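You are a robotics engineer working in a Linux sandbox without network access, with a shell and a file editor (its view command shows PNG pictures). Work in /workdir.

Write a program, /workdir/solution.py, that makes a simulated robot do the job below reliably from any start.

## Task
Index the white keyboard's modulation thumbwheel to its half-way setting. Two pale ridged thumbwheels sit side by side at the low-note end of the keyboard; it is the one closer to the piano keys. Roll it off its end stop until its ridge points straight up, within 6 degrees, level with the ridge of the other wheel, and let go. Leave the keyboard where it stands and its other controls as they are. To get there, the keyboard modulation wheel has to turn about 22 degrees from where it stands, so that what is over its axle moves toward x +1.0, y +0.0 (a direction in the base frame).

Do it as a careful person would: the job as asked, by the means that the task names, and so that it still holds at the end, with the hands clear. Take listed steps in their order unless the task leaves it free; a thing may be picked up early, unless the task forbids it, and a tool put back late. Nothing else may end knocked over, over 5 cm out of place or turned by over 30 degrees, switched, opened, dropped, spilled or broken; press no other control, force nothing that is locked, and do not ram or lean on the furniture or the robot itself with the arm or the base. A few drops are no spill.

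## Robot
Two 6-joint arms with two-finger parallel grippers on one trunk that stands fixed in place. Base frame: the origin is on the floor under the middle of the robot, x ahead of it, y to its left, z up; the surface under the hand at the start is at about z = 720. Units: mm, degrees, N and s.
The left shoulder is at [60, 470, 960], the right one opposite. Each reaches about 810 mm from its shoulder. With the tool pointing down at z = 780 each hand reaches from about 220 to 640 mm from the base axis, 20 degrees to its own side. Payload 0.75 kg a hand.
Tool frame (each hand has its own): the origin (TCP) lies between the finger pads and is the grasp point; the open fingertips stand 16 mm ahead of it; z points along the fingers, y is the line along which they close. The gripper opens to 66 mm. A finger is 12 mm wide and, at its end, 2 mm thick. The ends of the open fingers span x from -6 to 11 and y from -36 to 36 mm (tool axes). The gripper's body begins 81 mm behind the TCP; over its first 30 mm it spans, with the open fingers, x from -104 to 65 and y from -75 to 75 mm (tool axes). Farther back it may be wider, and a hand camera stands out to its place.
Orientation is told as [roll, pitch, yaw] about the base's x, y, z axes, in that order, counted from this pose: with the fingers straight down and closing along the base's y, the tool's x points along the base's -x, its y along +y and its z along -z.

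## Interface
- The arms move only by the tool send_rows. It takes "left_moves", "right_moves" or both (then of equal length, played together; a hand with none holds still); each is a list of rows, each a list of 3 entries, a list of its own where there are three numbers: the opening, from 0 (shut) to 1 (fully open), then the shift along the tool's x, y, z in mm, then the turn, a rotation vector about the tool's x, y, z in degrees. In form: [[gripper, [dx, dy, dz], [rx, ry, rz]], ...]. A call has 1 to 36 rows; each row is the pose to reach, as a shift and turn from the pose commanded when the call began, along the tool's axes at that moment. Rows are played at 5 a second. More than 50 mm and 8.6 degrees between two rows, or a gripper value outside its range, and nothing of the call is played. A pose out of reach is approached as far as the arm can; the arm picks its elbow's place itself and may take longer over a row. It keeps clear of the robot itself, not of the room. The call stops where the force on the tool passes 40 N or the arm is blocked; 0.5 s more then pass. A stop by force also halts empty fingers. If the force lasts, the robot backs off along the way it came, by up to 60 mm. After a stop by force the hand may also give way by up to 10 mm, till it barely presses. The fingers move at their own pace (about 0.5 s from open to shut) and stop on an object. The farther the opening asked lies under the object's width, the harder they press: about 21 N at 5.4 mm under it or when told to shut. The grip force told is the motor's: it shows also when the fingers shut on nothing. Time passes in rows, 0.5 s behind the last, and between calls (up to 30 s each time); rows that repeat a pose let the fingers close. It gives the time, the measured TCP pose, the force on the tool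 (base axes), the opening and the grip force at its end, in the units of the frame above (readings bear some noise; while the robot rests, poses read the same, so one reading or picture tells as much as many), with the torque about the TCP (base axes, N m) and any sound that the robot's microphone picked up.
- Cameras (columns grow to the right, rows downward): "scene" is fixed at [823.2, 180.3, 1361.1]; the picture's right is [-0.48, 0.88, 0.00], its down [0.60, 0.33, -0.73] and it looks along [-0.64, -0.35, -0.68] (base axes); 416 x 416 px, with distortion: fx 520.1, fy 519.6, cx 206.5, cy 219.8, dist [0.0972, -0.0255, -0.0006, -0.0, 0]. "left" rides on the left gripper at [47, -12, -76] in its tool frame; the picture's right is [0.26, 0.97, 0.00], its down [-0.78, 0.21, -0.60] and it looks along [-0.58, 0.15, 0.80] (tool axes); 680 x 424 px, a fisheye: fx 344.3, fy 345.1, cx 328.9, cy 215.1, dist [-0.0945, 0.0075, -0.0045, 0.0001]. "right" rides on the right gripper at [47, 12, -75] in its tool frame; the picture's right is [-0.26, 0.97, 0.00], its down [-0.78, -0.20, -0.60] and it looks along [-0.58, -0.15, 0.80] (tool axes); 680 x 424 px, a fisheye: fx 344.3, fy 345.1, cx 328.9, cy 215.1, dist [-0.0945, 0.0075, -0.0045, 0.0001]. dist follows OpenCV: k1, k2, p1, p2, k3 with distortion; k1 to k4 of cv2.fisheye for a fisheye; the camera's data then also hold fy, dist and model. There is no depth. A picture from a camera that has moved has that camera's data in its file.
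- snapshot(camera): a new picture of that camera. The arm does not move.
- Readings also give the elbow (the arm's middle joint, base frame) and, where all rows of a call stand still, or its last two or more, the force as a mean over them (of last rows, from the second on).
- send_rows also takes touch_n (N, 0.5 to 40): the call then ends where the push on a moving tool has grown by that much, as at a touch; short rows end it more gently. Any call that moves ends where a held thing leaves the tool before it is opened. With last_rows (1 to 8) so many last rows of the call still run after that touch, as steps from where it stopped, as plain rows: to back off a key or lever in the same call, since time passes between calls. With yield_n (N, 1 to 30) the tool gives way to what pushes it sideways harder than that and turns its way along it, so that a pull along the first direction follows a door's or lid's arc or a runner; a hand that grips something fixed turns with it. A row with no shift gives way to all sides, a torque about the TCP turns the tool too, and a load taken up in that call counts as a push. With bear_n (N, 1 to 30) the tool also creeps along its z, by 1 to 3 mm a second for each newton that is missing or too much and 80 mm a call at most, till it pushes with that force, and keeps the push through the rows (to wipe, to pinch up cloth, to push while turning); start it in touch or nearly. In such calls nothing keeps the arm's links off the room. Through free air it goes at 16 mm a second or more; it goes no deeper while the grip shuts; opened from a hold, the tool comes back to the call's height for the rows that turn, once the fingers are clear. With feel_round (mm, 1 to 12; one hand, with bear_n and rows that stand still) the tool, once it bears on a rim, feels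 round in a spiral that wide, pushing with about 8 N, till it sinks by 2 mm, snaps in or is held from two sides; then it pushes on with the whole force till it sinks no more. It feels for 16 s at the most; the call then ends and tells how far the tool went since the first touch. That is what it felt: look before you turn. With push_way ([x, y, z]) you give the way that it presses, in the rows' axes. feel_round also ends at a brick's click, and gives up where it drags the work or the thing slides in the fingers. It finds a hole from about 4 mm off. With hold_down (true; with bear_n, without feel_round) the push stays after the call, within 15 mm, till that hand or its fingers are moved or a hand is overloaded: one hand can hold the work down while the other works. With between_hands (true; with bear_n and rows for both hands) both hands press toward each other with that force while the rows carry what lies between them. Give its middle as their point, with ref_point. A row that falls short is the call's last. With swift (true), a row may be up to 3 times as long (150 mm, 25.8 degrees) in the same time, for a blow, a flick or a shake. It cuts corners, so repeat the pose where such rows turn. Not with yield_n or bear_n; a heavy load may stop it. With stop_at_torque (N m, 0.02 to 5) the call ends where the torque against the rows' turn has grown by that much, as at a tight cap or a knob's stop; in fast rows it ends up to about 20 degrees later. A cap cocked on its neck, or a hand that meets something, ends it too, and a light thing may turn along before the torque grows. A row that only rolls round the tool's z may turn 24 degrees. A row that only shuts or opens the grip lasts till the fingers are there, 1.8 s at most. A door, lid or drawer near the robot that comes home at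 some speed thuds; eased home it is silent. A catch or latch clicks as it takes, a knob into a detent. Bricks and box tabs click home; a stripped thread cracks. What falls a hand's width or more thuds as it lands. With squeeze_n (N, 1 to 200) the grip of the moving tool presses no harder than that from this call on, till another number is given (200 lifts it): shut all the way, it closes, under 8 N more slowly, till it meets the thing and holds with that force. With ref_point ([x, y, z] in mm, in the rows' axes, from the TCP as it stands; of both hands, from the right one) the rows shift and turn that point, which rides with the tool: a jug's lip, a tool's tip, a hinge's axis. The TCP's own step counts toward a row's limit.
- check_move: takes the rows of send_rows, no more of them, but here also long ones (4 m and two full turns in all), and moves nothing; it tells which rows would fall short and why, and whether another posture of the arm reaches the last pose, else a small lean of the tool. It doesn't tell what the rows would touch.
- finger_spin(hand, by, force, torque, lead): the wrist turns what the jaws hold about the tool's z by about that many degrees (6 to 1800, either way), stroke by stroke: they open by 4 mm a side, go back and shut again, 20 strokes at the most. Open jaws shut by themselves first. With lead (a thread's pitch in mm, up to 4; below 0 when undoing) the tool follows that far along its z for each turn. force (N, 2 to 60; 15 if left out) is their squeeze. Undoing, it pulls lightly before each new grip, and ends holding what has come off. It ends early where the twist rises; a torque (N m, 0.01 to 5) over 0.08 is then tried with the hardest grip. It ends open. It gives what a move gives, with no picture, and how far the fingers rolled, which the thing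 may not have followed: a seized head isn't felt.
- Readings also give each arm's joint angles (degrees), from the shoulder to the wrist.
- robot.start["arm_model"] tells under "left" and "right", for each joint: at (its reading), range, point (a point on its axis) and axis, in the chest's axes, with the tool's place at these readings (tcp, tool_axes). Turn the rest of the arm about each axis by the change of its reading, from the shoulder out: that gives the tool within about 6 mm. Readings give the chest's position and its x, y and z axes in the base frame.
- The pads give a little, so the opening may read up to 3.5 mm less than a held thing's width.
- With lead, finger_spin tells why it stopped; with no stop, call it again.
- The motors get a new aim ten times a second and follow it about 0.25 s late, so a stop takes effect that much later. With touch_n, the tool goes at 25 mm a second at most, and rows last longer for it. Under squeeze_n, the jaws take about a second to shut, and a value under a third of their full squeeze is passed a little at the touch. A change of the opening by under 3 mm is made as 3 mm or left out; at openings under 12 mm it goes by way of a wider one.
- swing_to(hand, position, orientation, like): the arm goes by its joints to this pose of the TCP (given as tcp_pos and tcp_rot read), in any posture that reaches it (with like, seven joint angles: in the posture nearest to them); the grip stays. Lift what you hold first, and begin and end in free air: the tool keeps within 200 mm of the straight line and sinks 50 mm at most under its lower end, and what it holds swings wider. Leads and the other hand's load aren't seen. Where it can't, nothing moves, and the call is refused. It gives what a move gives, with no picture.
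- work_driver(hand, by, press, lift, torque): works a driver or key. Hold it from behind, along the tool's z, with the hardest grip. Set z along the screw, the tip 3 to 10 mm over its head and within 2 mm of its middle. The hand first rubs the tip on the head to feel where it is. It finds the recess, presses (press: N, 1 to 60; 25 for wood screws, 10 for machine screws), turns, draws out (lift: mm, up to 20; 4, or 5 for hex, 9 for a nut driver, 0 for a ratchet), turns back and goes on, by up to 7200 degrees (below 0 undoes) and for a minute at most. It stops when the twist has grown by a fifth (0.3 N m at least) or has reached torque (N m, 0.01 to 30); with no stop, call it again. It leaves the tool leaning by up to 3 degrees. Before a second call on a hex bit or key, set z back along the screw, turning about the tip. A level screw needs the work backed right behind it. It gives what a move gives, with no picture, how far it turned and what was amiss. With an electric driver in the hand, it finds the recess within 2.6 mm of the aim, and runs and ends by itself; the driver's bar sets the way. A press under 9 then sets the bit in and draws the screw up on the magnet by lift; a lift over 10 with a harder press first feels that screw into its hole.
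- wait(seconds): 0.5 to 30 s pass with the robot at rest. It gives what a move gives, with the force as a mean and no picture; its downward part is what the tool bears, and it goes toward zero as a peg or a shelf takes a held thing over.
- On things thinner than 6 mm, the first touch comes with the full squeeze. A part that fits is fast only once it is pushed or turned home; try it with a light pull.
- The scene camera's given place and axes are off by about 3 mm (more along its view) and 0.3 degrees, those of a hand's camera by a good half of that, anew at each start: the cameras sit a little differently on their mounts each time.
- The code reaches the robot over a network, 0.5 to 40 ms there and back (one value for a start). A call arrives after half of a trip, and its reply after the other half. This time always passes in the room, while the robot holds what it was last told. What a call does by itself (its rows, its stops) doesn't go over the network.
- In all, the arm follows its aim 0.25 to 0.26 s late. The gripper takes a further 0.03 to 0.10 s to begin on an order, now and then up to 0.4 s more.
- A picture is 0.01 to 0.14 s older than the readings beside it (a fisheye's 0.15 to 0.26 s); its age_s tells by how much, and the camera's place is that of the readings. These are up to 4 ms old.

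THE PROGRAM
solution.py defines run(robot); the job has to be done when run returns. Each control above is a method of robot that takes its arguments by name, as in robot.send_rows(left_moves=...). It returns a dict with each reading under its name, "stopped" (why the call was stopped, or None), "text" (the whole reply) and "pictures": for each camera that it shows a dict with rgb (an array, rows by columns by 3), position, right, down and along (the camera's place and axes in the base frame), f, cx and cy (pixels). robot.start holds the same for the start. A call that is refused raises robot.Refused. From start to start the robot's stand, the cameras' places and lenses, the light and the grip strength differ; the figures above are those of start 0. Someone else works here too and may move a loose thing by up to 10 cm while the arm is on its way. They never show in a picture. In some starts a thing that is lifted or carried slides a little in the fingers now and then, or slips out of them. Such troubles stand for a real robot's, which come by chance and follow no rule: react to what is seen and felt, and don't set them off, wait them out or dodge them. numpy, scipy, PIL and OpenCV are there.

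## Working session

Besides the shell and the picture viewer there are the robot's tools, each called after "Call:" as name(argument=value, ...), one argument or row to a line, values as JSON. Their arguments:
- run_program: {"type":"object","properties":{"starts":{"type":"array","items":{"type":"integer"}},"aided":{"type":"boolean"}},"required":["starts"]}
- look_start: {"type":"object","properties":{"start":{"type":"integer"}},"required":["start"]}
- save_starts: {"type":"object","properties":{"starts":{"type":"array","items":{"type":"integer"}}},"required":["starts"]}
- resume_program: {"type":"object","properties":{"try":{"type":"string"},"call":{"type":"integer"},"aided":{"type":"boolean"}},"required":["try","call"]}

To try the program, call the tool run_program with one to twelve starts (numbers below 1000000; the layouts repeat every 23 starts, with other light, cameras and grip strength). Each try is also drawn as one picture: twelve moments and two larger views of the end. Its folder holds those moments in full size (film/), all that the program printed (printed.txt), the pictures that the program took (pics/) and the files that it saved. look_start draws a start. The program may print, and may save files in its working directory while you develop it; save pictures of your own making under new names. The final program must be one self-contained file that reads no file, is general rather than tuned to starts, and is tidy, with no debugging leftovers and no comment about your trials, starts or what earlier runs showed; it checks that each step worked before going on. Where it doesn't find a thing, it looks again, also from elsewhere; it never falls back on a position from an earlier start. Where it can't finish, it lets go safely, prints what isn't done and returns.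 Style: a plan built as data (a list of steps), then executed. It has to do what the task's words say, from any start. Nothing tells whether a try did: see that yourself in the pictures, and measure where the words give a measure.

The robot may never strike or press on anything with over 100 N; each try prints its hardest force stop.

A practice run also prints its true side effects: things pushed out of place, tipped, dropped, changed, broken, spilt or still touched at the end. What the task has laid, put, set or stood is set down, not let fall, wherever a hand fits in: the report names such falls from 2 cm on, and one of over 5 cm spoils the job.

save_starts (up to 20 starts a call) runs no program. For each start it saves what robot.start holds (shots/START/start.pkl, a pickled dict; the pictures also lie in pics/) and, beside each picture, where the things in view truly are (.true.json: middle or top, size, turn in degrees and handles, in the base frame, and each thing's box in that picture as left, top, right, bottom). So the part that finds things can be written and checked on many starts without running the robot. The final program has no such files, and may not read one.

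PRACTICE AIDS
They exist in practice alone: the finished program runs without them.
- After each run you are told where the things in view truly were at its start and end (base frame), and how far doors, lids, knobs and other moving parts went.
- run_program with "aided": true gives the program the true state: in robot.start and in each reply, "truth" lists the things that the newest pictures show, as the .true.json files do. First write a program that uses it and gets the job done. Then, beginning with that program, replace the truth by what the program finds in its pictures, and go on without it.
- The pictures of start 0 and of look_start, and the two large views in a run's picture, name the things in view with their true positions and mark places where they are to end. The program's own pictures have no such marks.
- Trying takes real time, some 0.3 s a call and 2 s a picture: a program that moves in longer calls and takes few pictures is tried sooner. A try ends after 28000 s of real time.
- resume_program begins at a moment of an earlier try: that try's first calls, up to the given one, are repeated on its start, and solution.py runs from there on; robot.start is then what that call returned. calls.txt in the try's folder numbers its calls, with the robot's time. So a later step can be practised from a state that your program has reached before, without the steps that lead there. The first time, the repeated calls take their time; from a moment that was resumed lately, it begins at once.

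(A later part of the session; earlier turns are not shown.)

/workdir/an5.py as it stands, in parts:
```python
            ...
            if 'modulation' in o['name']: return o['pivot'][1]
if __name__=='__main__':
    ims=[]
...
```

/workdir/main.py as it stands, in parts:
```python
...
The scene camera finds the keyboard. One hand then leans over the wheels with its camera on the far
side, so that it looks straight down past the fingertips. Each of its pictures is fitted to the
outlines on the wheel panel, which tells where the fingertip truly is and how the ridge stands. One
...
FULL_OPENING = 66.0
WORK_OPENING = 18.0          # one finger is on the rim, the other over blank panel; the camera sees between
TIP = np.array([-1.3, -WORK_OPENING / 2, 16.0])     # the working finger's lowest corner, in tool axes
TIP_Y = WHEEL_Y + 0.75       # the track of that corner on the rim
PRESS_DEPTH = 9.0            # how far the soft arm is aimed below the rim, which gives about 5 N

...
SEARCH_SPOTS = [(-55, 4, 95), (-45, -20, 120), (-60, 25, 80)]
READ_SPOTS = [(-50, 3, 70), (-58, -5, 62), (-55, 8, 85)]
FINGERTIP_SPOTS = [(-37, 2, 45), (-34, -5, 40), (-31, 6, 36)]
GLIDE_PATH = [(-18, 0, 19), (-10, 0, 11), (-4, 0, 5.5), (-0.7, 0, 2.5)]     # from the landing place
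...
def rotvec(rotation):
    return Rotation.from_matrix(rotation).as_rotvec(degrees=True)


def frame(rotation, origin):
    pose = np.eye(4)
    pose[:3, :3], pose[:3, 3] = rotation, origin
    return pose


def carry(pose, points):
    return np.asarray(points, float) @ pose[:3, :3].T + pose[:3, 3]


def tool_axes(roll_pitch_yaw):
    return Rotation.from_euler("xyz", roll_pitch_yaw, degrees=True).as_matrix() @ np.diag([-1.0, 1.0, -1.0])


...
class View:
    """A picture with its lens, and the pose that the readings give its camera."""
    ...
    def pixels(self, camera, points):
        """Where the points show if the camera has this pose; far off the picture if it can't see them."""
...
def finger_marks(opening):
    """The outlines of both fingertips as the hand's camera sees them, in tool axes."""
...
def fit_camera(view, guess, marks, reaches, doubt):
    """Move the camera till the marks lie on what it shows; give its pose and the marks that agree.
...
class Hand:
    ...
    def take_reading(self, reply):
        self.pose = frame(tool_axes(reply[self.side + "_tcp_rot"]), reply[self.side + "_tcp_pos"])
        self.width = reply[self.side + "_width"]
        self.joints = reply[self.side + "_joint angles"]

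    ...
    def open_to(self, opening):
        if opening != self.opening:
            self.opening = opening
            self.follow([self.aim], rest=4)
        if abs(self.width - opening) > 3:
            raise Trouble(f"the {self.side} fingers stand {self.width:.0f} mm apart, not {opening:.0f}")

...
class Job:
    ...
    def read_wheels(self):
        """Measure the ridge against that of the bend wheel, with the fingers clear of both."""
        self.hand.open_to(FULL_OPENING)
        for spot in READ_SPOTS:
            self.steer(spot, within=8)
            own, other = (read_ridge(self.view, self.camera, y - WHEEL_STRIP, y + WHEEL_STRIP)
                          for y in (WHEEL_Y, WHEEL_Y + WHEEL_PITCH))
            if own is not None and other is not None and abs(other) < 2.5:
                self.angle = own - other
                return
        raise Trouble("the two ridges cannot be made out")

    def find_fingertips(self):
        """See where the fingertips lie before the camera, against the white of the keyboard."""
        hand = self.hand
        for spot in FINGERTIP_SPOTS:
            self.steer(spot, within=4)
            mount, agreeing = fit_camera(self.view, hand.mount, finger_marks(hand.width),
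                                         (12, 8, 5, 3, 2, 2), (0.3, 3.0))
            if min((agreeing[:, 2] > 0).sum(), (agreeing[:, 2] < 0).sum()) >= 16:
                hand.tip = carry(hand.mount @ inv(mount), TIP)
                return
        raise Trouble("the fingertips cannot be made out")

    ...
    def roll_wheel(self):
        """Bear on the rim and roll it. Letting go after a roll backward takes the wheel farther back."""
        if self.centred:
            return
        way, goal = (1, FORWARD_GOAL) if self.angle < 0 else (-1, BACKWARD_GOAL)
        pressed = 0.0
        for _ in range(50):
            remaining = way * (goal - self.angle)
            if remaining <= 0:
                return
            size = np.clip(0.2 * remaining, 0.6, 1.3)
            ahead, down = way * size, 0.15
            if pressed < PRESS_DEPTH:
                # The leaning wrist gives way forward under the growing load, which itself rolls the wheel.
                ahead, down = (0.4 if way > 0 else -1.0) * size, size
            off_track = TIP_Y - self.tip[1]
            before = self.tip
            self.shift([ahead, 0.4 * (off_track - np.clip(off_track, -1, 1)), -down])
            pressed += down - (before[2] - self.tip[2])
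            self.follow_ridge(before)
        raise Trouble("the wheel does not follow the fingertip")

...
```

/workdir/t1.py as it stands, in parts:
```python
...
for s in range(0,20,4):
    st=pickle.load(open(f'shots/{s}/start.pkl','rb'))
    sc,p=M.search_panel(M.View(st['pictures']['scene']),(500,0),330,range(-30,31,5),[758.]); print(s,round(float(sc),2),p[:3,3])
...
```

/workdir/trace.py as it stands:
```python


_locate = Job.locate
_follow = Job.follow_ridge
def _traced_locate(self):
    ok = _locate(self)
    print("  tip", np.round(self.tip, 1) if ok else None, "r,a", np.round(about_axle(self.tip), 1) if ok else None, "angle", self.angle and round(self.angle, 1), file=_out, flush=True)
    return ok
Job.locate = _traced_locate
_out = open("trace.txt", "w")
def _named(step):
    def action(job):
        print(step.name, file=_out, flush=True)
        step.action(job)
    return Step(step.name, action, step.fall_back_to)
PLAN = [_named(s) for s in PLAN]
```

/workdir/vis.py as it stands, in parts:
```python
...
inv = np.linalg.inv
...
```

Call:
run_program(
  starts=[3,6,7],
)

```text
start 3: the program ran to its end; ended at 40 s after 53 calls; force stops 0; side effects: none; picture: runs/007_start3/film.png
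truly, at the start (base frame, mm): keyboard modulation wheel middle [499.0, -60.0, 759.0], turned to -22.0 degrees (shut -22.0, open 22.0); mono synth tone button middle [526.0, 146.0, 766.0], slid to -0.0 (shut 0.0, open 2.0); mono synth tune knob middle [524.0, 101.0, 772.0], turned to 60.0 degrees (shut 0.0, open 280.0); mono synth sub octave knob middle [552.0, 162.0, 780.0], turned to 70.0 degrees (shut 0.0, open 280.0); mono synth sub wave knob middle [553.0, 132.0, 780.0], turned to 140.0 degrees (shut 0.0, open 280.0); mono synth drive knob middle [549.0, 198.0, 780.0], turned to 60.0 degrees (shut 0.0, open 280.0); mono synth detune knob middle [553.0, 102.0, 780.0], turned to 150.0 degrees (shut 0.0, open 280.0); mono synth resonance knob middle [548.0, 230.0, 780.0], turned to 80.0 degrees (shut 0.0, open 280.0); mono synth range knob middle [582.0, 162.0, 790.0], turned to 140.0 degrees (shut 0.0, open 280.0); mono synth noise knob middle [554.0, 72.0, 780.0], turned to 30.0 degrees (shut 0.0, open 280.0); mono synth wave knob middle [582.0, 132.0, 790.0], turned to 70.0 degrees (shut 0.0, open 280.0); mono synth cutoff knob middle [579.0, 214.0, 789.0], turned to 120.0 degrees (shut 0.0, open 280.0); mono synth width knob middle [583.0, 102.0, 790.0], turned to 140.0 degrees (shut 0.0, open 280.0); mono synth drift knob middle [550.0, 266.0, 780.0], turned to 90.0 degrees (shut 0.0, open 280.0); mono synth level knob middle [583.0, 72.0, 790.0], turned to 200.0 degrees (shut 0.0, open 280.0); mono synth lfo depth knob middle [580.0, 266.0, 790.0], turned to 0.0 degrees (shut 0.0, open 280.0)
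truly, at the end (base frame, mm): keyboard modulation wheel middle [507.0, -60.0, 760.0], turned to -1.7 degrees (shut -22.0, open 22.0); keyboard scale button middle [488.0, -92.0, 760.0], slid to -0.0 (shut 0.0, open 2.0); keyboard chord button middle [508.0, -92.0, 760.0], slid to -0.0 (shut 0.0, open 2.0); keyboard bend wheel middle [508.0, -32.0, 760.0], turned to 0.0 degrees (shut -22.0, open 22.0); keyboard arpeggio button middle [528.0, -92.0, 760.0], slid to -0.0 (shut 0.0, open 2.0); low c key middle [498.0, -120.0, 750.0], turned to -0.0 degrees (shut 0.0, open 4.0); low d key middle [497.0, -142.0, 750.0], turned to -0.0 degrees (shut 0.0, open 4.0); low c sharp key middle [521.0, -131.0, 755.0], turned to -0.0 degrees (shut 0.0, open 4.0); low e key middle [498.0, -164.0, 750.0], turned to -0.0 degrees (shut 0.0, open 4.0); low d sharp key middle [521.0, -154.0, 755.0], turned to -0.0 degrees (shut 0.0, open 4.0); low f key middle [497.0, -181.0, 750.0], turned to -0.0 degrees (shut 0.0, open 4.0); keyboard octave up button middle [572.0, -52.0, 760.0], slid to -0.0 (shut 0.0, open 2.0); keyboard octave down button middle [572.0, -26.0, 760.0], slid to -0.0 (shut 0.0, open 2.0); low f sharp key middle [521.0, -191.0, 755.0], turned to -0.0 degrees (shut 0.0, open 4.0); keyboard gate knob middle [588.0, -115.0, 766.0], turned to 170.0 degrees (shut 0.0, open 280.0); low g key middle [496.0, -203.0, 750.0], turned to -0.0 degrees (shut 0.0, open 4.0)
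truly, parts that move: keyboard modulation wheel turns from -22 (shut) to 22 (open) degrees: -22 at the start, -22 to -0.9 on the way, -1.7 at the end; mono synth tone button slides from 0 (shut) to 2 (open) mm: -0 at the start, -0 to -0 on the way, -0 at the end; mono synth tune knob turns from 0 (shut) to 280 (open) degrees: 60 at the start, 60 to 60 on the way, 60 at the end; mono synth sub octave knob turns from 0 (shut) to 280 (open) degrees: 70 at the start, 70 to 70 on the way, 70 at the end; mono synth sub wave knob turns from 0 (shut) to 280 (open) degrees: 140 at the start, 140 to 140 on the way, 140 at the end; mono synth drive knob turns from 0 (shut) to 280 (open) degrees: 60 at the start, 60 to 60 on the way, 60 at the end; mono synth detune knob turns from 0 (shut) to 280 (open) degrees: 150 at the start, 150 to 150 on the way, 150 at the end; mono synth resonance knob turns from 0 (shut) to 280 (open) degrees: 80 at the start, 80 to 80 on the way, 80 at the end
Done: the ridge stands -1.7 degrees from that of the other wheel.

start 6: the program ran to its end; ended at 46 s after 65 calls; force stops 0; side effects: none; picture: runs/007_start6/film.png
truly, at the start (base frame, mm): keyboard modulation wheel middle [499.0, -60.0, 759.0], turned to -22.0 degrees (shut -22.0, open 22.0); middle c key middle [498.0, -263.0, 750.0], turned to -0.0 degrees (shut 0.0, open 4.0); middle d key middle [497.0, -285.0, 750.0], turned to -0.0 degrees (shut 0.0, open 4.0); low b key middle [497.0, -246.0, 750.0], turned to -0.0 degrees (shut 0.0, open 4.0); middle e key middle [498.0, -307.0, 750.0], turned to -0.0 degrees (shut 0.0, open 4.0); low a key middle [496.0, -224.0, 750.0], turned to -0.0 degrees (shut 0.0, open 4.0); middle c sharp key middle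 [521.0, -274.0, 755.0], turned to -0.0 degrees (shut 0.0, open 4.0); middle d sharp key middle [521.0, -296.0, 755.0], turned to -0.0 degrees (shut 0.0, open 4.0); middle f key middle [497.0, -324.0, 750.0], turned to -0.0 degrees (shut 0.0, open 4.0); low a sharp key middle [521.0, -236.0, 755.0], turned to -0.0 degrees (shut 0.0, open 4.0); low g key middle [496.0, -203.0, 750.0], turned to -0.0 degrees (shut 0.0, open 4.0); low g sharp key middle [521.0, -214.0, 755.0], turned to -0.0 degrees (shut 0.0, open 4.0); middle g key middle [496.0, -346.0, 750.0], turned to -0.0 degrees (shut 0.0, open 4.0); middle f sharp key middle [521.0, -334.0, 755.0], turned to -0.0 degrees (shut 0.0, open 4.0); low f key middle [497.0, -181.0, 750.0], turned to -0.0 degrees (shut 0.0, open 4.0); low f sharp key middle [521.0, -191.0, 755.0], turned to -0.0 degrees (shut 0.0, open 4.0)
truly, at the end (base frame, mm): keyboard modulation wheel middle [508.0, -60.0, 760.0], turned to 1.0 degrees (shut -22.0, open 22.0); keyboard scale button middle [488.0, -92.0, 760.0], slid to -0.0 (shut 0.0, open 2.0); keyboard chord button middle [508.0, -92.0, 760.0], slid to -0.0 (shut 0.0, open 2.0); keyboard bend wheel middle [508.0, -32.0, 760.0], turned to 0.0 degrees (shut -22.0, open 22.0); keyboard arpeggio button middle [528.0, -92.0, 760.0], slid to -0.0 (shut 0.0, open 2.0); low c key middle [498.0, -120.0, 750.0], turned to -0.0 degrees (shut 0.0, open 4.0); low d key middle [497.0, -142.0, 750.0], turned to -0.0 degrees (shut 0.0, open 4.0); low c sharp key middle [521.0, -131.0, 755.0], turned to -0.0 degrees (shut 0.0, open 4.0); low e key middle [498.0, -164.0, 750.0], turned to -0.0 degrees (shut 0.0, open 4.0); low d sharp key middle [521.0, -154.0, 755.0], turned to -0.0 degrees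 (shut 0.0, open 4.0); low f key middle [497.0, -181.0, 750.0], turned to -0.0 degrees (shut 0.0, open 4.0); keyboard octave up button middle [572.0, -52.0, 760.0], slid to -0.0 (shut 0.0, open 2.0); keyboard octave down button middle [572.0, -26.0, 760.0], slid to -0.0 (shut 0.0, open 2.0); low f sharp key middle [521.0, -191.0, 755.0], turned to -0.0 degrees (shut 0.0, open 4.0); low g key middle [496.0, -203.0, 750.0], turned to -0.0 degrees (shut 0.0, open 4.0); keyboard gate knob middle [588.0, -115.0, 766.0], turned to 170.0 degrees (shut 0.0, open 280.0)
truly, parts that move: keyboard modulation wheel turns from -22 (shut) to 22 (open) degrees: -22 at the start, -22 to 1 on the way, 1 at the end; middle c key turns from 0 (shut) to 4 (open) degrees: -0 at the start, -0 to -0 on the way, -0 at the end; middle d key turns from 0 (shut) to 4 (open) degrees: -0 at the start, -0 to -0 on the way, -0 at the end; low b key turns from 0 (shut) to 4 (open) degrees: -0 at the start, -0 to -0 on the way, -0 at the end; middle e key turns from 0 (shut) to 4 (open) degrees: -0 at the start, -0 to -0 on the way, -0 at the end; low a key turns from 0 (shut) to 4 (open) degrees: -0 at the start, -0 to -0 on the way, -0 at the end; middle c sharp key turns from 0 (shut) to 4 (open) degrees: -0 at the start, -0 to -0 on the way, -0 at the end; middle d sharp key turns from 0 (shut) to 4 (open) degrees: -0 at the start, -0 to -0 on the way, -0 at the end
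Done: the ridge stands +1.0 degrees from that of the other wheel.

start 7: the program ran to its end; ended at 42 s after 55 calls; force stops 0; side effects: none; picture: runs/007_start7/film.png
truly, at the start (base frame, mm): keyboard modulation wheel middle [499.0, 40.0, 759.0], turned to -22.0 degrees (shut -22.0, open 22.0); mono synth tune knob middle [524.0, 201.0, 772.0], turned to 60.0 degrees (shut 0.0, open 280.0); mono synth noise knob middle [554.0, 172.0, 780.0], turned to 30.0 degrees (shut 0.0, open 280.0); mono synth detune knob middle [553.0, 202.0, 780.0], turned to 150.0 degrees (shut 0.0, open 280.0); mono synth tone button middle [526.0, 246.0, 766.0], slid to -0.0 (shut 0.0, open 2.0); mono synth sub wave knob middle [553.0, 232.0, 780.0], turned to 140.0 degrees (shut 0.0, open 280.0); mono synth sub octave knob middle [552.0, 262.0, 780.0], turned to 70.0 degrees (shut 0.0, open 280.0); keyboard bend wheel middle [508.0, 68.0, 760.0], turned to 0.0 degrees (shut -22.0, open 22.0); mono synth level knob middle [583.0, 172.0, 790.0], turned to 200.0 degrees (shut 0.0, open 280.0); mono synth width knob middle [583.0, 202.0, 790.0], turned to 140.0 degrees (shut 0.0, open 280.0); low a key middle [496.0, -124.0, 750.0], turned to -0.0 degrees (shut 0.0, open 4.0); low g key middle [496.0, -103.0, 750.0], turned to -0.0 degrees (shut 0.0, open 4.0); mono synth wave knob middle [582.0, 232.0, 790.0], turned to 70.0 degrees (shut 0.0, open 280.0); low b key middle [497.0, -146.0, 750.0], turned to -0.0 degrees (shut 0.0, open 4.0); low f key middle [497.0, -81.0, 750.0], turned to -0.0 degrees (shut 0.0, open 4.0); middle c key middle [498.0, -163.0, 750.0], turned to -0.0 degrees (shut 0.0, open 4.0)
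truly, at the end (base frame, mm): keyboard modulation wheel middle [508.0, 40.0, 760.0], turned to -1.1 degrees (shut -22.0, open 22.0); keyboard scale button middle [488.0, 8.0, 760.0], slid to -0.0 (shut 0.0, open 2.0); keyboard chord button middle [508.0, 8.0, 760.0], slid to -0.0 (shut 0.0, open 2.0); keyboard bend wheel middle [508.0, 68.0, 760.0], turned to 0.0 degrees (shut -22.0, open 22.0); keyboard arpeggio button middle [528.0, 8.0, 760.0], slid to -0.0 (shut 0.0, open 2.0); low c key middle [498.0, -20.0, 750.0], turned to -0.0 degrees (shut 0.0, open 4.0); low d key middle [497.0, -42.0, 750.0], turned to -0.0 degrees (shut 0.0, open 4.0); low c sharp key middle [521.0, -31.0, 755.0], turned to -0.0 degrees (shut 0.0, open 4.0); low e key middle [498.0, -64.0, 750.0], turned to -0.0 degrees (shut 0.0, open 4.0); low d sharp key middle [521.0, -54.0, 755.0], turned to -0.0 degrees (shut 0.0, open 4.0); low f key middle [497.0, -81.0, 750.0], turned to -0.0 degrees (shut 0.0, open 4.0); keyboard octave up button middle [572.0, 48.0, 760.0], slid to -0.0 (shut 0.0, open 2.0); keyboard octave down button middle [572.0, 74.0, 760.0], slid to -0.0 (shut 0.0, open 2.0); low f sharp key middle [521.0, -91.0, 755.0], turned to -0.0 degrees (shut 0.0, open 4.0); keyboard gate knob middle [588.0, -15.0, 766.0], turned to 170.0 degrees (shut 0.0, open 280.0); low g key middle [496.0, -103.0, 750.0], turned to -0.0 degrees (shut 0.0, open 4.0)
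truly, parts that move: keyboard modulation wheel turns from -22 (shut) to 22 (open) degrees: -22 at the start, -22 to -1.1 on the way, -1.1 at the end; mono synth tune knob turns from 0 (shut) to 280 (open) degrees: 60 at the start, 60 to 60 on the way, 60 at the end; mono synth noise knob turns from 0 (shut) to 280 (open) degrees: 30 at the start, 30 to 30 on the way, 30 at the end; mono synth detune knob turns from 0 (shut) to 280 (open) degrees: 150 at the start, 150 to 150 on the way, 150 at the end; mono synth tone button slides from 0 (shut) to 2 (open) mm: -0 at the start, -0 to -0 on the way, -0 at the end; mono synth sub wave knob turns from 0 (shut) to 280 (open) degrees: 140 at the start, 140 to 140 on the way, 140 at the end; mono synth sub octave knob turns from 0 (shut) to 280 (open) degrees: 70 at the start, 70 to 70 on the way, 70 at the end; keyboard bend wheel turns from -22 (shut) to 22 (open) degrees: 0 at the start, 0 to 0 on the way, 0 at the end
Done: the ridge stands -1.1 degrees from that of the other wheel.
```

```bash
cd /workdir && ls runs; for s in 3 6 7; do echo == $s; cat runs/007_start$s/trace.txt | sed -e 's/  */ /g' ; done
```

```text
002_start0
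003_start4
003_start5
004_start0
004_start1
004_start2
005_start0
006_start1
006_start2
006_start4
007_start3
007_start6
007_start7
== 3
find the keyboard
reach over the wheels
 tip [-50.5 -15.8 101.9] r,a [133.8 -22.2] angle None
read the wheels
 tip [-43.7 6.3 73.8] r,a [105.3 -24.6] angle None
find the fingertips
 tip [-39.9 0.5 41.9] r,a [ 75.4 -32. ] angle -22.3
 tip [-37.8 3. 44. ] r,a [ 76.1 -29.8] angle -22.3
hover over the rim
 tip [-27.4 2.5 28.1] r,a [ 57.1 -28.7] angle -22.3
 tip [-24. 1.9 27.8] r,a [ 55.3 -25.7] angle -22.3
 tip [-17.2 1.9 20.2] r,a [ 45.5 -22.2] angle -22.3
 tip [-10.8 1.2 14.4] r,a [ 38. -16.5] angle -22.3
 tip [-8.3 2.2 10.8] r,a [ 33.8 -14.2] angle -22.3
roll the wheel
 tip [-8.1 2. 9.1] r,a [ 32.1 -14.5] angle -22.3
 tip [-7.8 2.2 9.2] r,a [ 32.1 -14. ] angle -21.9
 tip [-7. 2.3 9.3] r,a [ 32.1 -12.6] angle -21.6
 tip [-5.7 2.4 9.6] r,a [ 32.1 -10.3] angle -20.1
 tip [-4.6 2.3 9.8] r,a [32.1 -8.3] angle -17.6
 tip [-2.6 2.4 10. ] r,a [32.2 -4.6] angle -15.3
 tip [-1.7 2.4 10.1] r,a [32.1 -3. ] angle -11.7
 tip [-0.8 2.4 10.2] r,a [32.2 -1.5] angle -10.1
 tip [ 1.4 2.5 10.2] r,a [32.2 2.4] angle -8.5
 tip [ 2.4 2.6 10.2] r,a [32.3 4.2] angle -4.7
 tip [ 3.3 2.7 10.1] r,a [32.3 5.9] angle -3.0
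 tip [ 3.6 2.6 10.1] r,a [32.3 6.4] angle -1.3
let go
check the ridge
 tip [-47.7 6.7 77.3] r,a [110.2 -25.6] angle -0.9
 tip [-51.1 3.9 73.7] r,a [108.5 -28.1] angle -0.9
withdraw
== 6
find the keyboard
reach over the wheels
 tip [-61.6 -2.2 97.5] r,a [134.4 -27.3] angle None
read the wheels
 tip [-51.3 6.1 70.3] r,a [105.7 -29.1] angle None
find the fingertips
 tip [-37.2 1.3 45.6] r,a [ 77.1 -28.8] angle -22.2
hover over the rim
 tip [-25. 2.6 28.9] r,a [ 56.7 -26.2] angle -22.2
 tip [-16.5 2. 19.8] r,a [ 44.9 -21.6] angle -22.2
 tip [-11.5 1.5 14.3] r,a [ 38.1 -17.6] angle -22.2
 tip [-7.2 2. 12.3] r,a [ 35. -11.9] angle -22.2
roll the wheel
 tip [-7.2 2.1 11.1] r,a [ 33.8 -12.3] angle -22.2
 tip [-6.6 2. 10.4] r,a [ 33. -11.5] angle -21.8
 tip [-6. 2.4 7.9] r,a [ 30.5 -11.3] angle -22.0
 tip [-5.3 2.3 7.4] r,a [ 29.9 -10.2] angle -21.9
 tip [-4.5 2.5 7.5] r,a [29.9 -8.6] angle -21.5
 tip [-2.5 2.6 7.8] r,a [29.9 -4.8] angle -20.4
 tip [-2. 2.5 7.8] r,a [29.9 -3.8] angle -16.5
 tip [-0.9 2.5 7.9] r,a [29.9 -1.8] angle -15.7
 tip [0.5 2.5 7.9] r,a [30. 1.] angle -13.7
 tip [1.6 2.6 7.9] r,a [30. 3.] angle -11.0
 tip [3.7 2.6 7.8] r,a [30. 7.1] angle -9.2
 tip [4.3 3.2 7.8] r,a [30.1 8.2] angle -5.5
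 tip [4.4 3.3 7.8] r,a [30.1 8.4] angle -4.3
 tip [4.6 3.4 7.7] r,a [30.1 8.7] angle -4.3
 tip [5.1 3.2 7.7] r,a [30.1 9.8] angle -4.4
 tip [5.7 2.9 7.6] r,a [30.1 11. ] angle -3.9
 tip [6.3 2.6 7.5] r,a [30.2 12. ] angle -4.1
 tip [7. 2.2 7.4] r,a [30.2 13.4] angle -4.2
 tip [7.3 2.5 7.3] r,a [30.2 14.1] angle -3.0
 tip [8.2 2.7 7.1] r,a [30.3 15.8] angle -1.9
let go
check the ridge
 tip [-44.5 5.4 75.9] r,a [107.5 -24.4] angle -0.5
 tip [-50.7 2.1 71. ] r,a [105.9 -28.6] angle -0.5
withdraw
== 7
find the keyboard
reach over the wheels
 tip [-56.2 12.5 97.6] r,a [132.1 -25.2] angle None
read the wheels
 tip [-49.1 2.4 71.1] r,a [105.3 -27.8] angle None
find the fingertips
 tip [-37.4 -0.2 45.6] r,a [ 77.3 -29. ] angle -22.0
hover over the rim
 tip [-26.6 2.6 27.6] r,a [ 56.3 -28.2] angle -22.0
 tip [-16.6 1.4 20.4] r,a [ 45.5 -21.4] angle -22.0
 tip [-10.8 1. 14.9] r,a [ 38.4 -16.3] angle -22.0
 tip [-7.5 2.2 10.6] r,a [ 33.5 -13. ] angle -22.0
roll the wheel
 tip [-7.1 1.8 9.5] r,a [ 32.3 -12.8] angle -22.0
 tip [-7. 1.7 9.5] r,a [ 32.3 -12.6] angle -21.3
 tip [-4.9 1.4 9.9] r,a [32.3 -8.7] angle -21.2
 tip [-3. 0.6 10.2] r,a [32.3 -5.4] angle -17.3
 tip [-2.4 0.6 10.2] r,a [32.3 -4.2] angle -13.8
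 tip [-0.7 0.6 10.3] r,a [32.3 -1.3] angle -12.6
 tip [-0.4 0.6 10.3] r,a [32.3 -0.8] angle -9.6
 tip [ 1.4 0.5 10.3] r,a [32.3 2.5] angle -9.1
 tip [ 2.7 -0.2 10.2] r,a [32.3 4.8] angle -5.7
 tip [ 2.8 -0.7 10.2] r,a [32.3 5. ] angle -3.9
 tip [ 3.1 -1.2 10.2] r,a [32.3 5.6] angle -4.1
 tip [ 3.4 -1.9 10.2] r,a [32.3 6. ] angle -4.1
 tip [ 5.1 -0.6 9.9] r,a [32.3 9.1] angle -4.3
 tip [ 5.3 -0.3 9.9] r,a [32.3 9.5] angle -4.2
 tip [6.4 0.8 9.7] r,a [32.4 11.3] angle -3.8
 tip [6.8 1.3 9.6] r,a [32.3 12.1] angle -2.6
let go
check the ridge
 tip [-49.1 -1.8 74.2] r,a [108. -27.1] angle -1.1
withdraw
```

```bash
cd /workdir && ls runs/007_start6/pics | head -14; head -20 runs/007_start6/calls.txt | cut -c1-200; cat > t2.py <<'E'
import pickle,json,glob,sys,cv2,numpy as np
import main as M
from main import *
np.set_printoptions(precision=2,suppress=True,linewidth=200)
def load(f):
    p=json.load(open(f.replace('.png','.json'))); p['rgb']=cv2.imread(f)[...,::-1]; return p
if __name__=='__main__':
  ims=[]
  for s in (6,3):
    st=pickle.load(open(f'shots/{s}/start.pkl','rb')); side='right'
    mount=inv(frame(tool_axes(st[side+'_tcp_rot']),st[side+'_tcp_pos']))@View(st['pictures'][side]).read_pose
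    fs=sorted(glob.glob(f'runs/007_start{s}/pics/*_{side}.png'))[1:]
    f=fs[2 if s==6 else 3]; v=View(load(f)); K=finger_marks(66)
    m,a=fit_camera(v,mount,K,(12,8,5,3,2,2),(.3,3.)); E=mount@inv(m)
    print(s,v.picture['f'],carry(E,[9,0,16]),rotvec(E[:3,:3]),(a[:,2]>0).sum(),(a[:,2]<0).sum())
    im=cv2.resize(v.picture['rgb'][90:260,160:500].copy(),None,fx=4,fy=4,interpolation=cv2.INTER_CUBIC)
    for p in v.pixels(m,K[:,1:4]): cv2.circle(im,tuple(((p-[160,90]+.5)*4).astype(int)),2,(255,0,0),1)
    for p in v.pixels(m,a[:,1:4]): cv2.circle(im,tuple(((p-[160,90]+.5)*4).astype(int)),2,(0,220,0),1)
    ims.append(im)
  cv2.imwrite('v/a.png',np.vstack(ims)[...,::-1])
E
python3 t2.py
```

```text
000_left.json
000_left.png
000_right.json
000_right.png
000_scene.json
000_scene.png
007_right.json
007_right.png
009_right.json
009_right.png
011_right.json
011_right.png
015_right.json
015_right.png
1 2.7 s send_rows
2 5.8 s send_rows
3 9.1 s send_rows
4 11.0 s send_rows
5 11.0 s snapshot
6 12.6 s send_rows
7 12.6 s snapshot
8 13.5 s send_rows
9 13.5 s snapshot
10 15.3 s send_rows
11 16.2 s send_rows
12 16.2 s snapshot
13 17.2 s send_rows
14 17.2 s snapshot
15 18.1 s send_rows
16 18.1 s snapshot
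17 19.1 s send_rows
18 19.1 s snapshot
19 20.0 s send_rows
20 20.0 s snapshot
6 344.3 [ 9.15 -0.66 19.01] [ 0.34  0.   -0.64] 17 23
3 344.3 [ 9.79 -0.19 19.59] [0.27 0.1  0.08] 25 23
```

View /workdir/v/a.png

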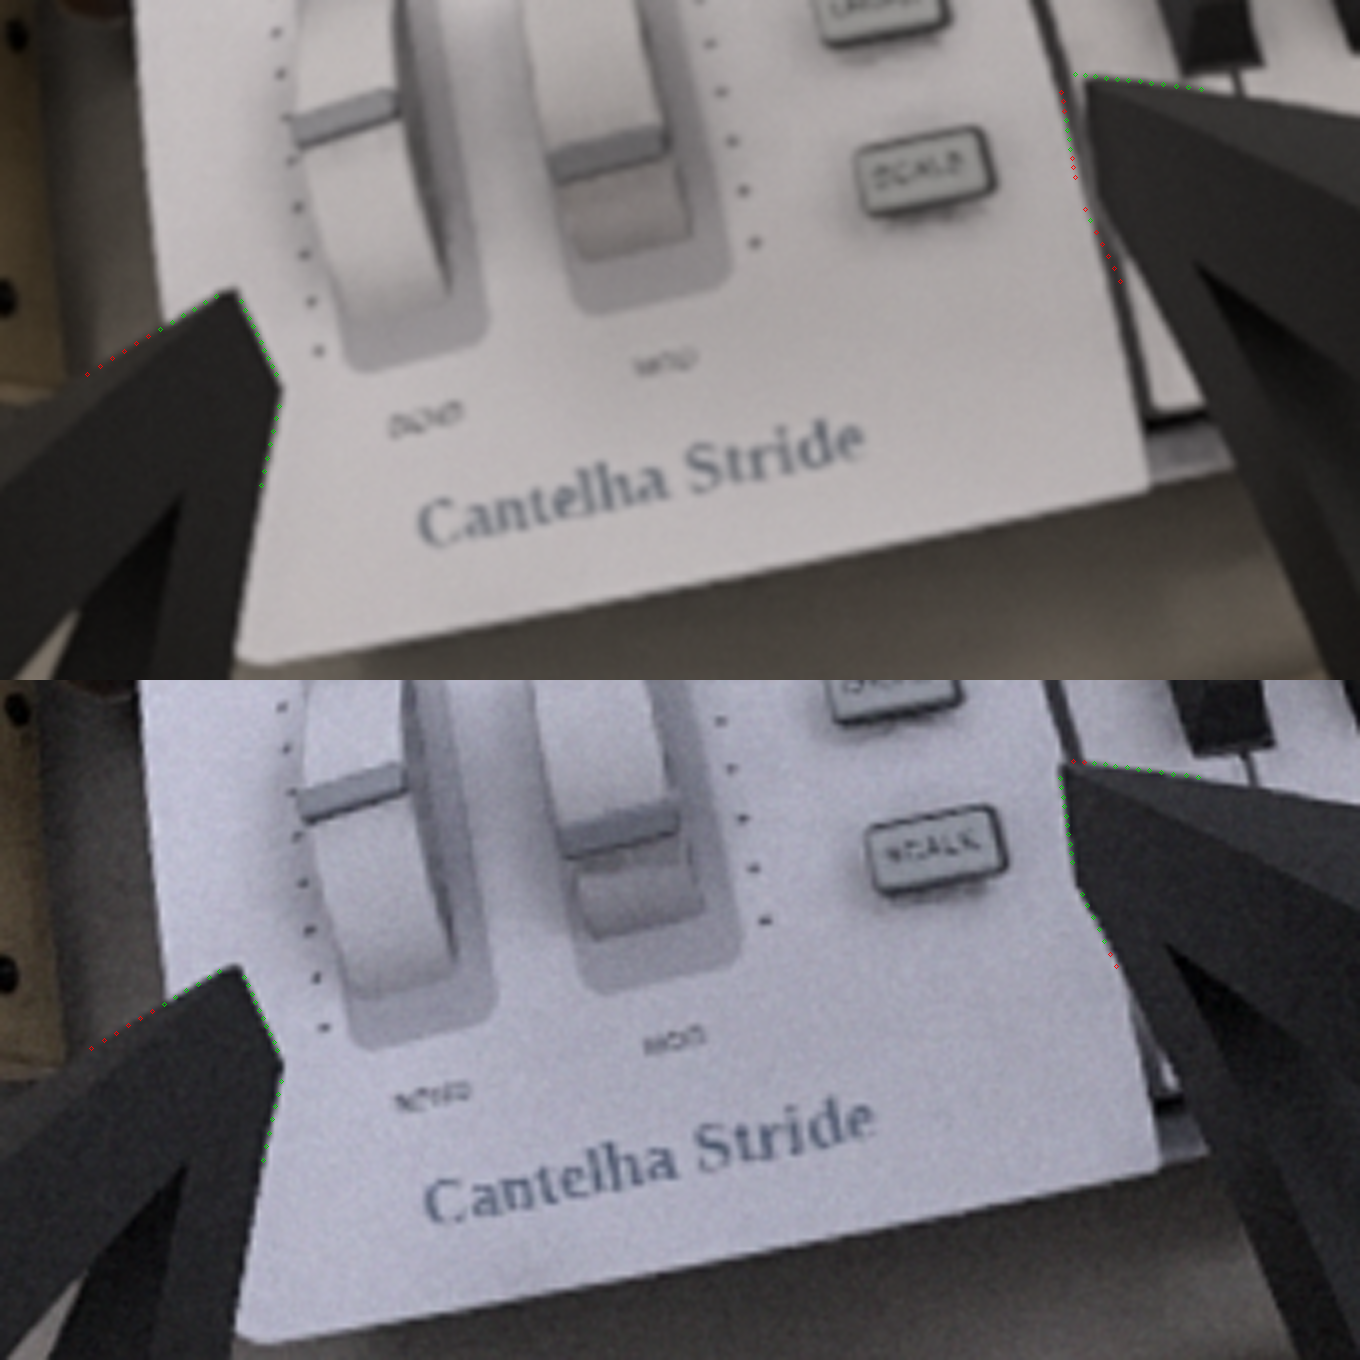

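```bash
cd /workdir && python3 - <<'E'
s=open('main.py').read()
def rep(a,b):
    global s
    assert s.count(a)==1,a
    s=s.replace(a,b)
rep("WORK_OPENING = 18.0 ","LOOK_OPENING = 44.0          # both fingertips show against plain panel\nWORK_OPENING = 18.0 ")
rep("PRESS_DEPTH = 9.0            # how far the soft arm is aimed below the rim, which gives about 5 N",
    "PRESS_DEPTH = 10.0           # how far the soft arm is aimed below the rim; 2 mm give about 1 N\nDEEPEST_PRESS = 18.0")
rep("READ_SPOTS = [(-50, 3, 70), (-58, -5, 62), (-55, 8, 85)]","READ_SPOTS = [(-55, 12, 66), (-60, 3, 60), (-58, 18, 80)]")
rep("FINGERTIP_SPOTS = [(-37, 2, 45), (-34, -5, 40), (-31, 6, 36)]","FINGERTIP_SPOTS = [(-42, 16, 42), (-37, 21, 37), (-32, 11, 34)]")
rep("self.hand.open_to(FULL_OPENING)","self.hand.open_to(LOOK_OPENING)")
rep("(agreeing[:, 2] < 0).sum()) >= 16","(agreeing[:, 2] < 0).sum()) >= 22")
rep("""            ahead, down = way * size, 0.15
""","""            ahead, down = way * size, 0.5 if pressed < DEEPEST_PRESS else 0.0
""")
open('main.py','w').write(s)
E
cat >> trace.py <<'E'
_fit = fit_camera
def fit_camera(view, guess, marks, reaches, doubt):
    m, a = _fit(view, guess, marks, reaches, doubt)
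    if doubt[0] < 1:
        print("  fingers", (a[:, 2] > 0).sum(), (a[:, 2] < 0).sum(), np.round(carry(guess @ inv(m), [9, 0, 16]), 2), file=_out)
    else:
        c = abs(a[:, 5]) > .9
        print("  n", c.sum(), (~c).sum(), end="", file=_out)
    return m, a
E
cat main.py trace.py > solution.py
```

```text
(no output)
```

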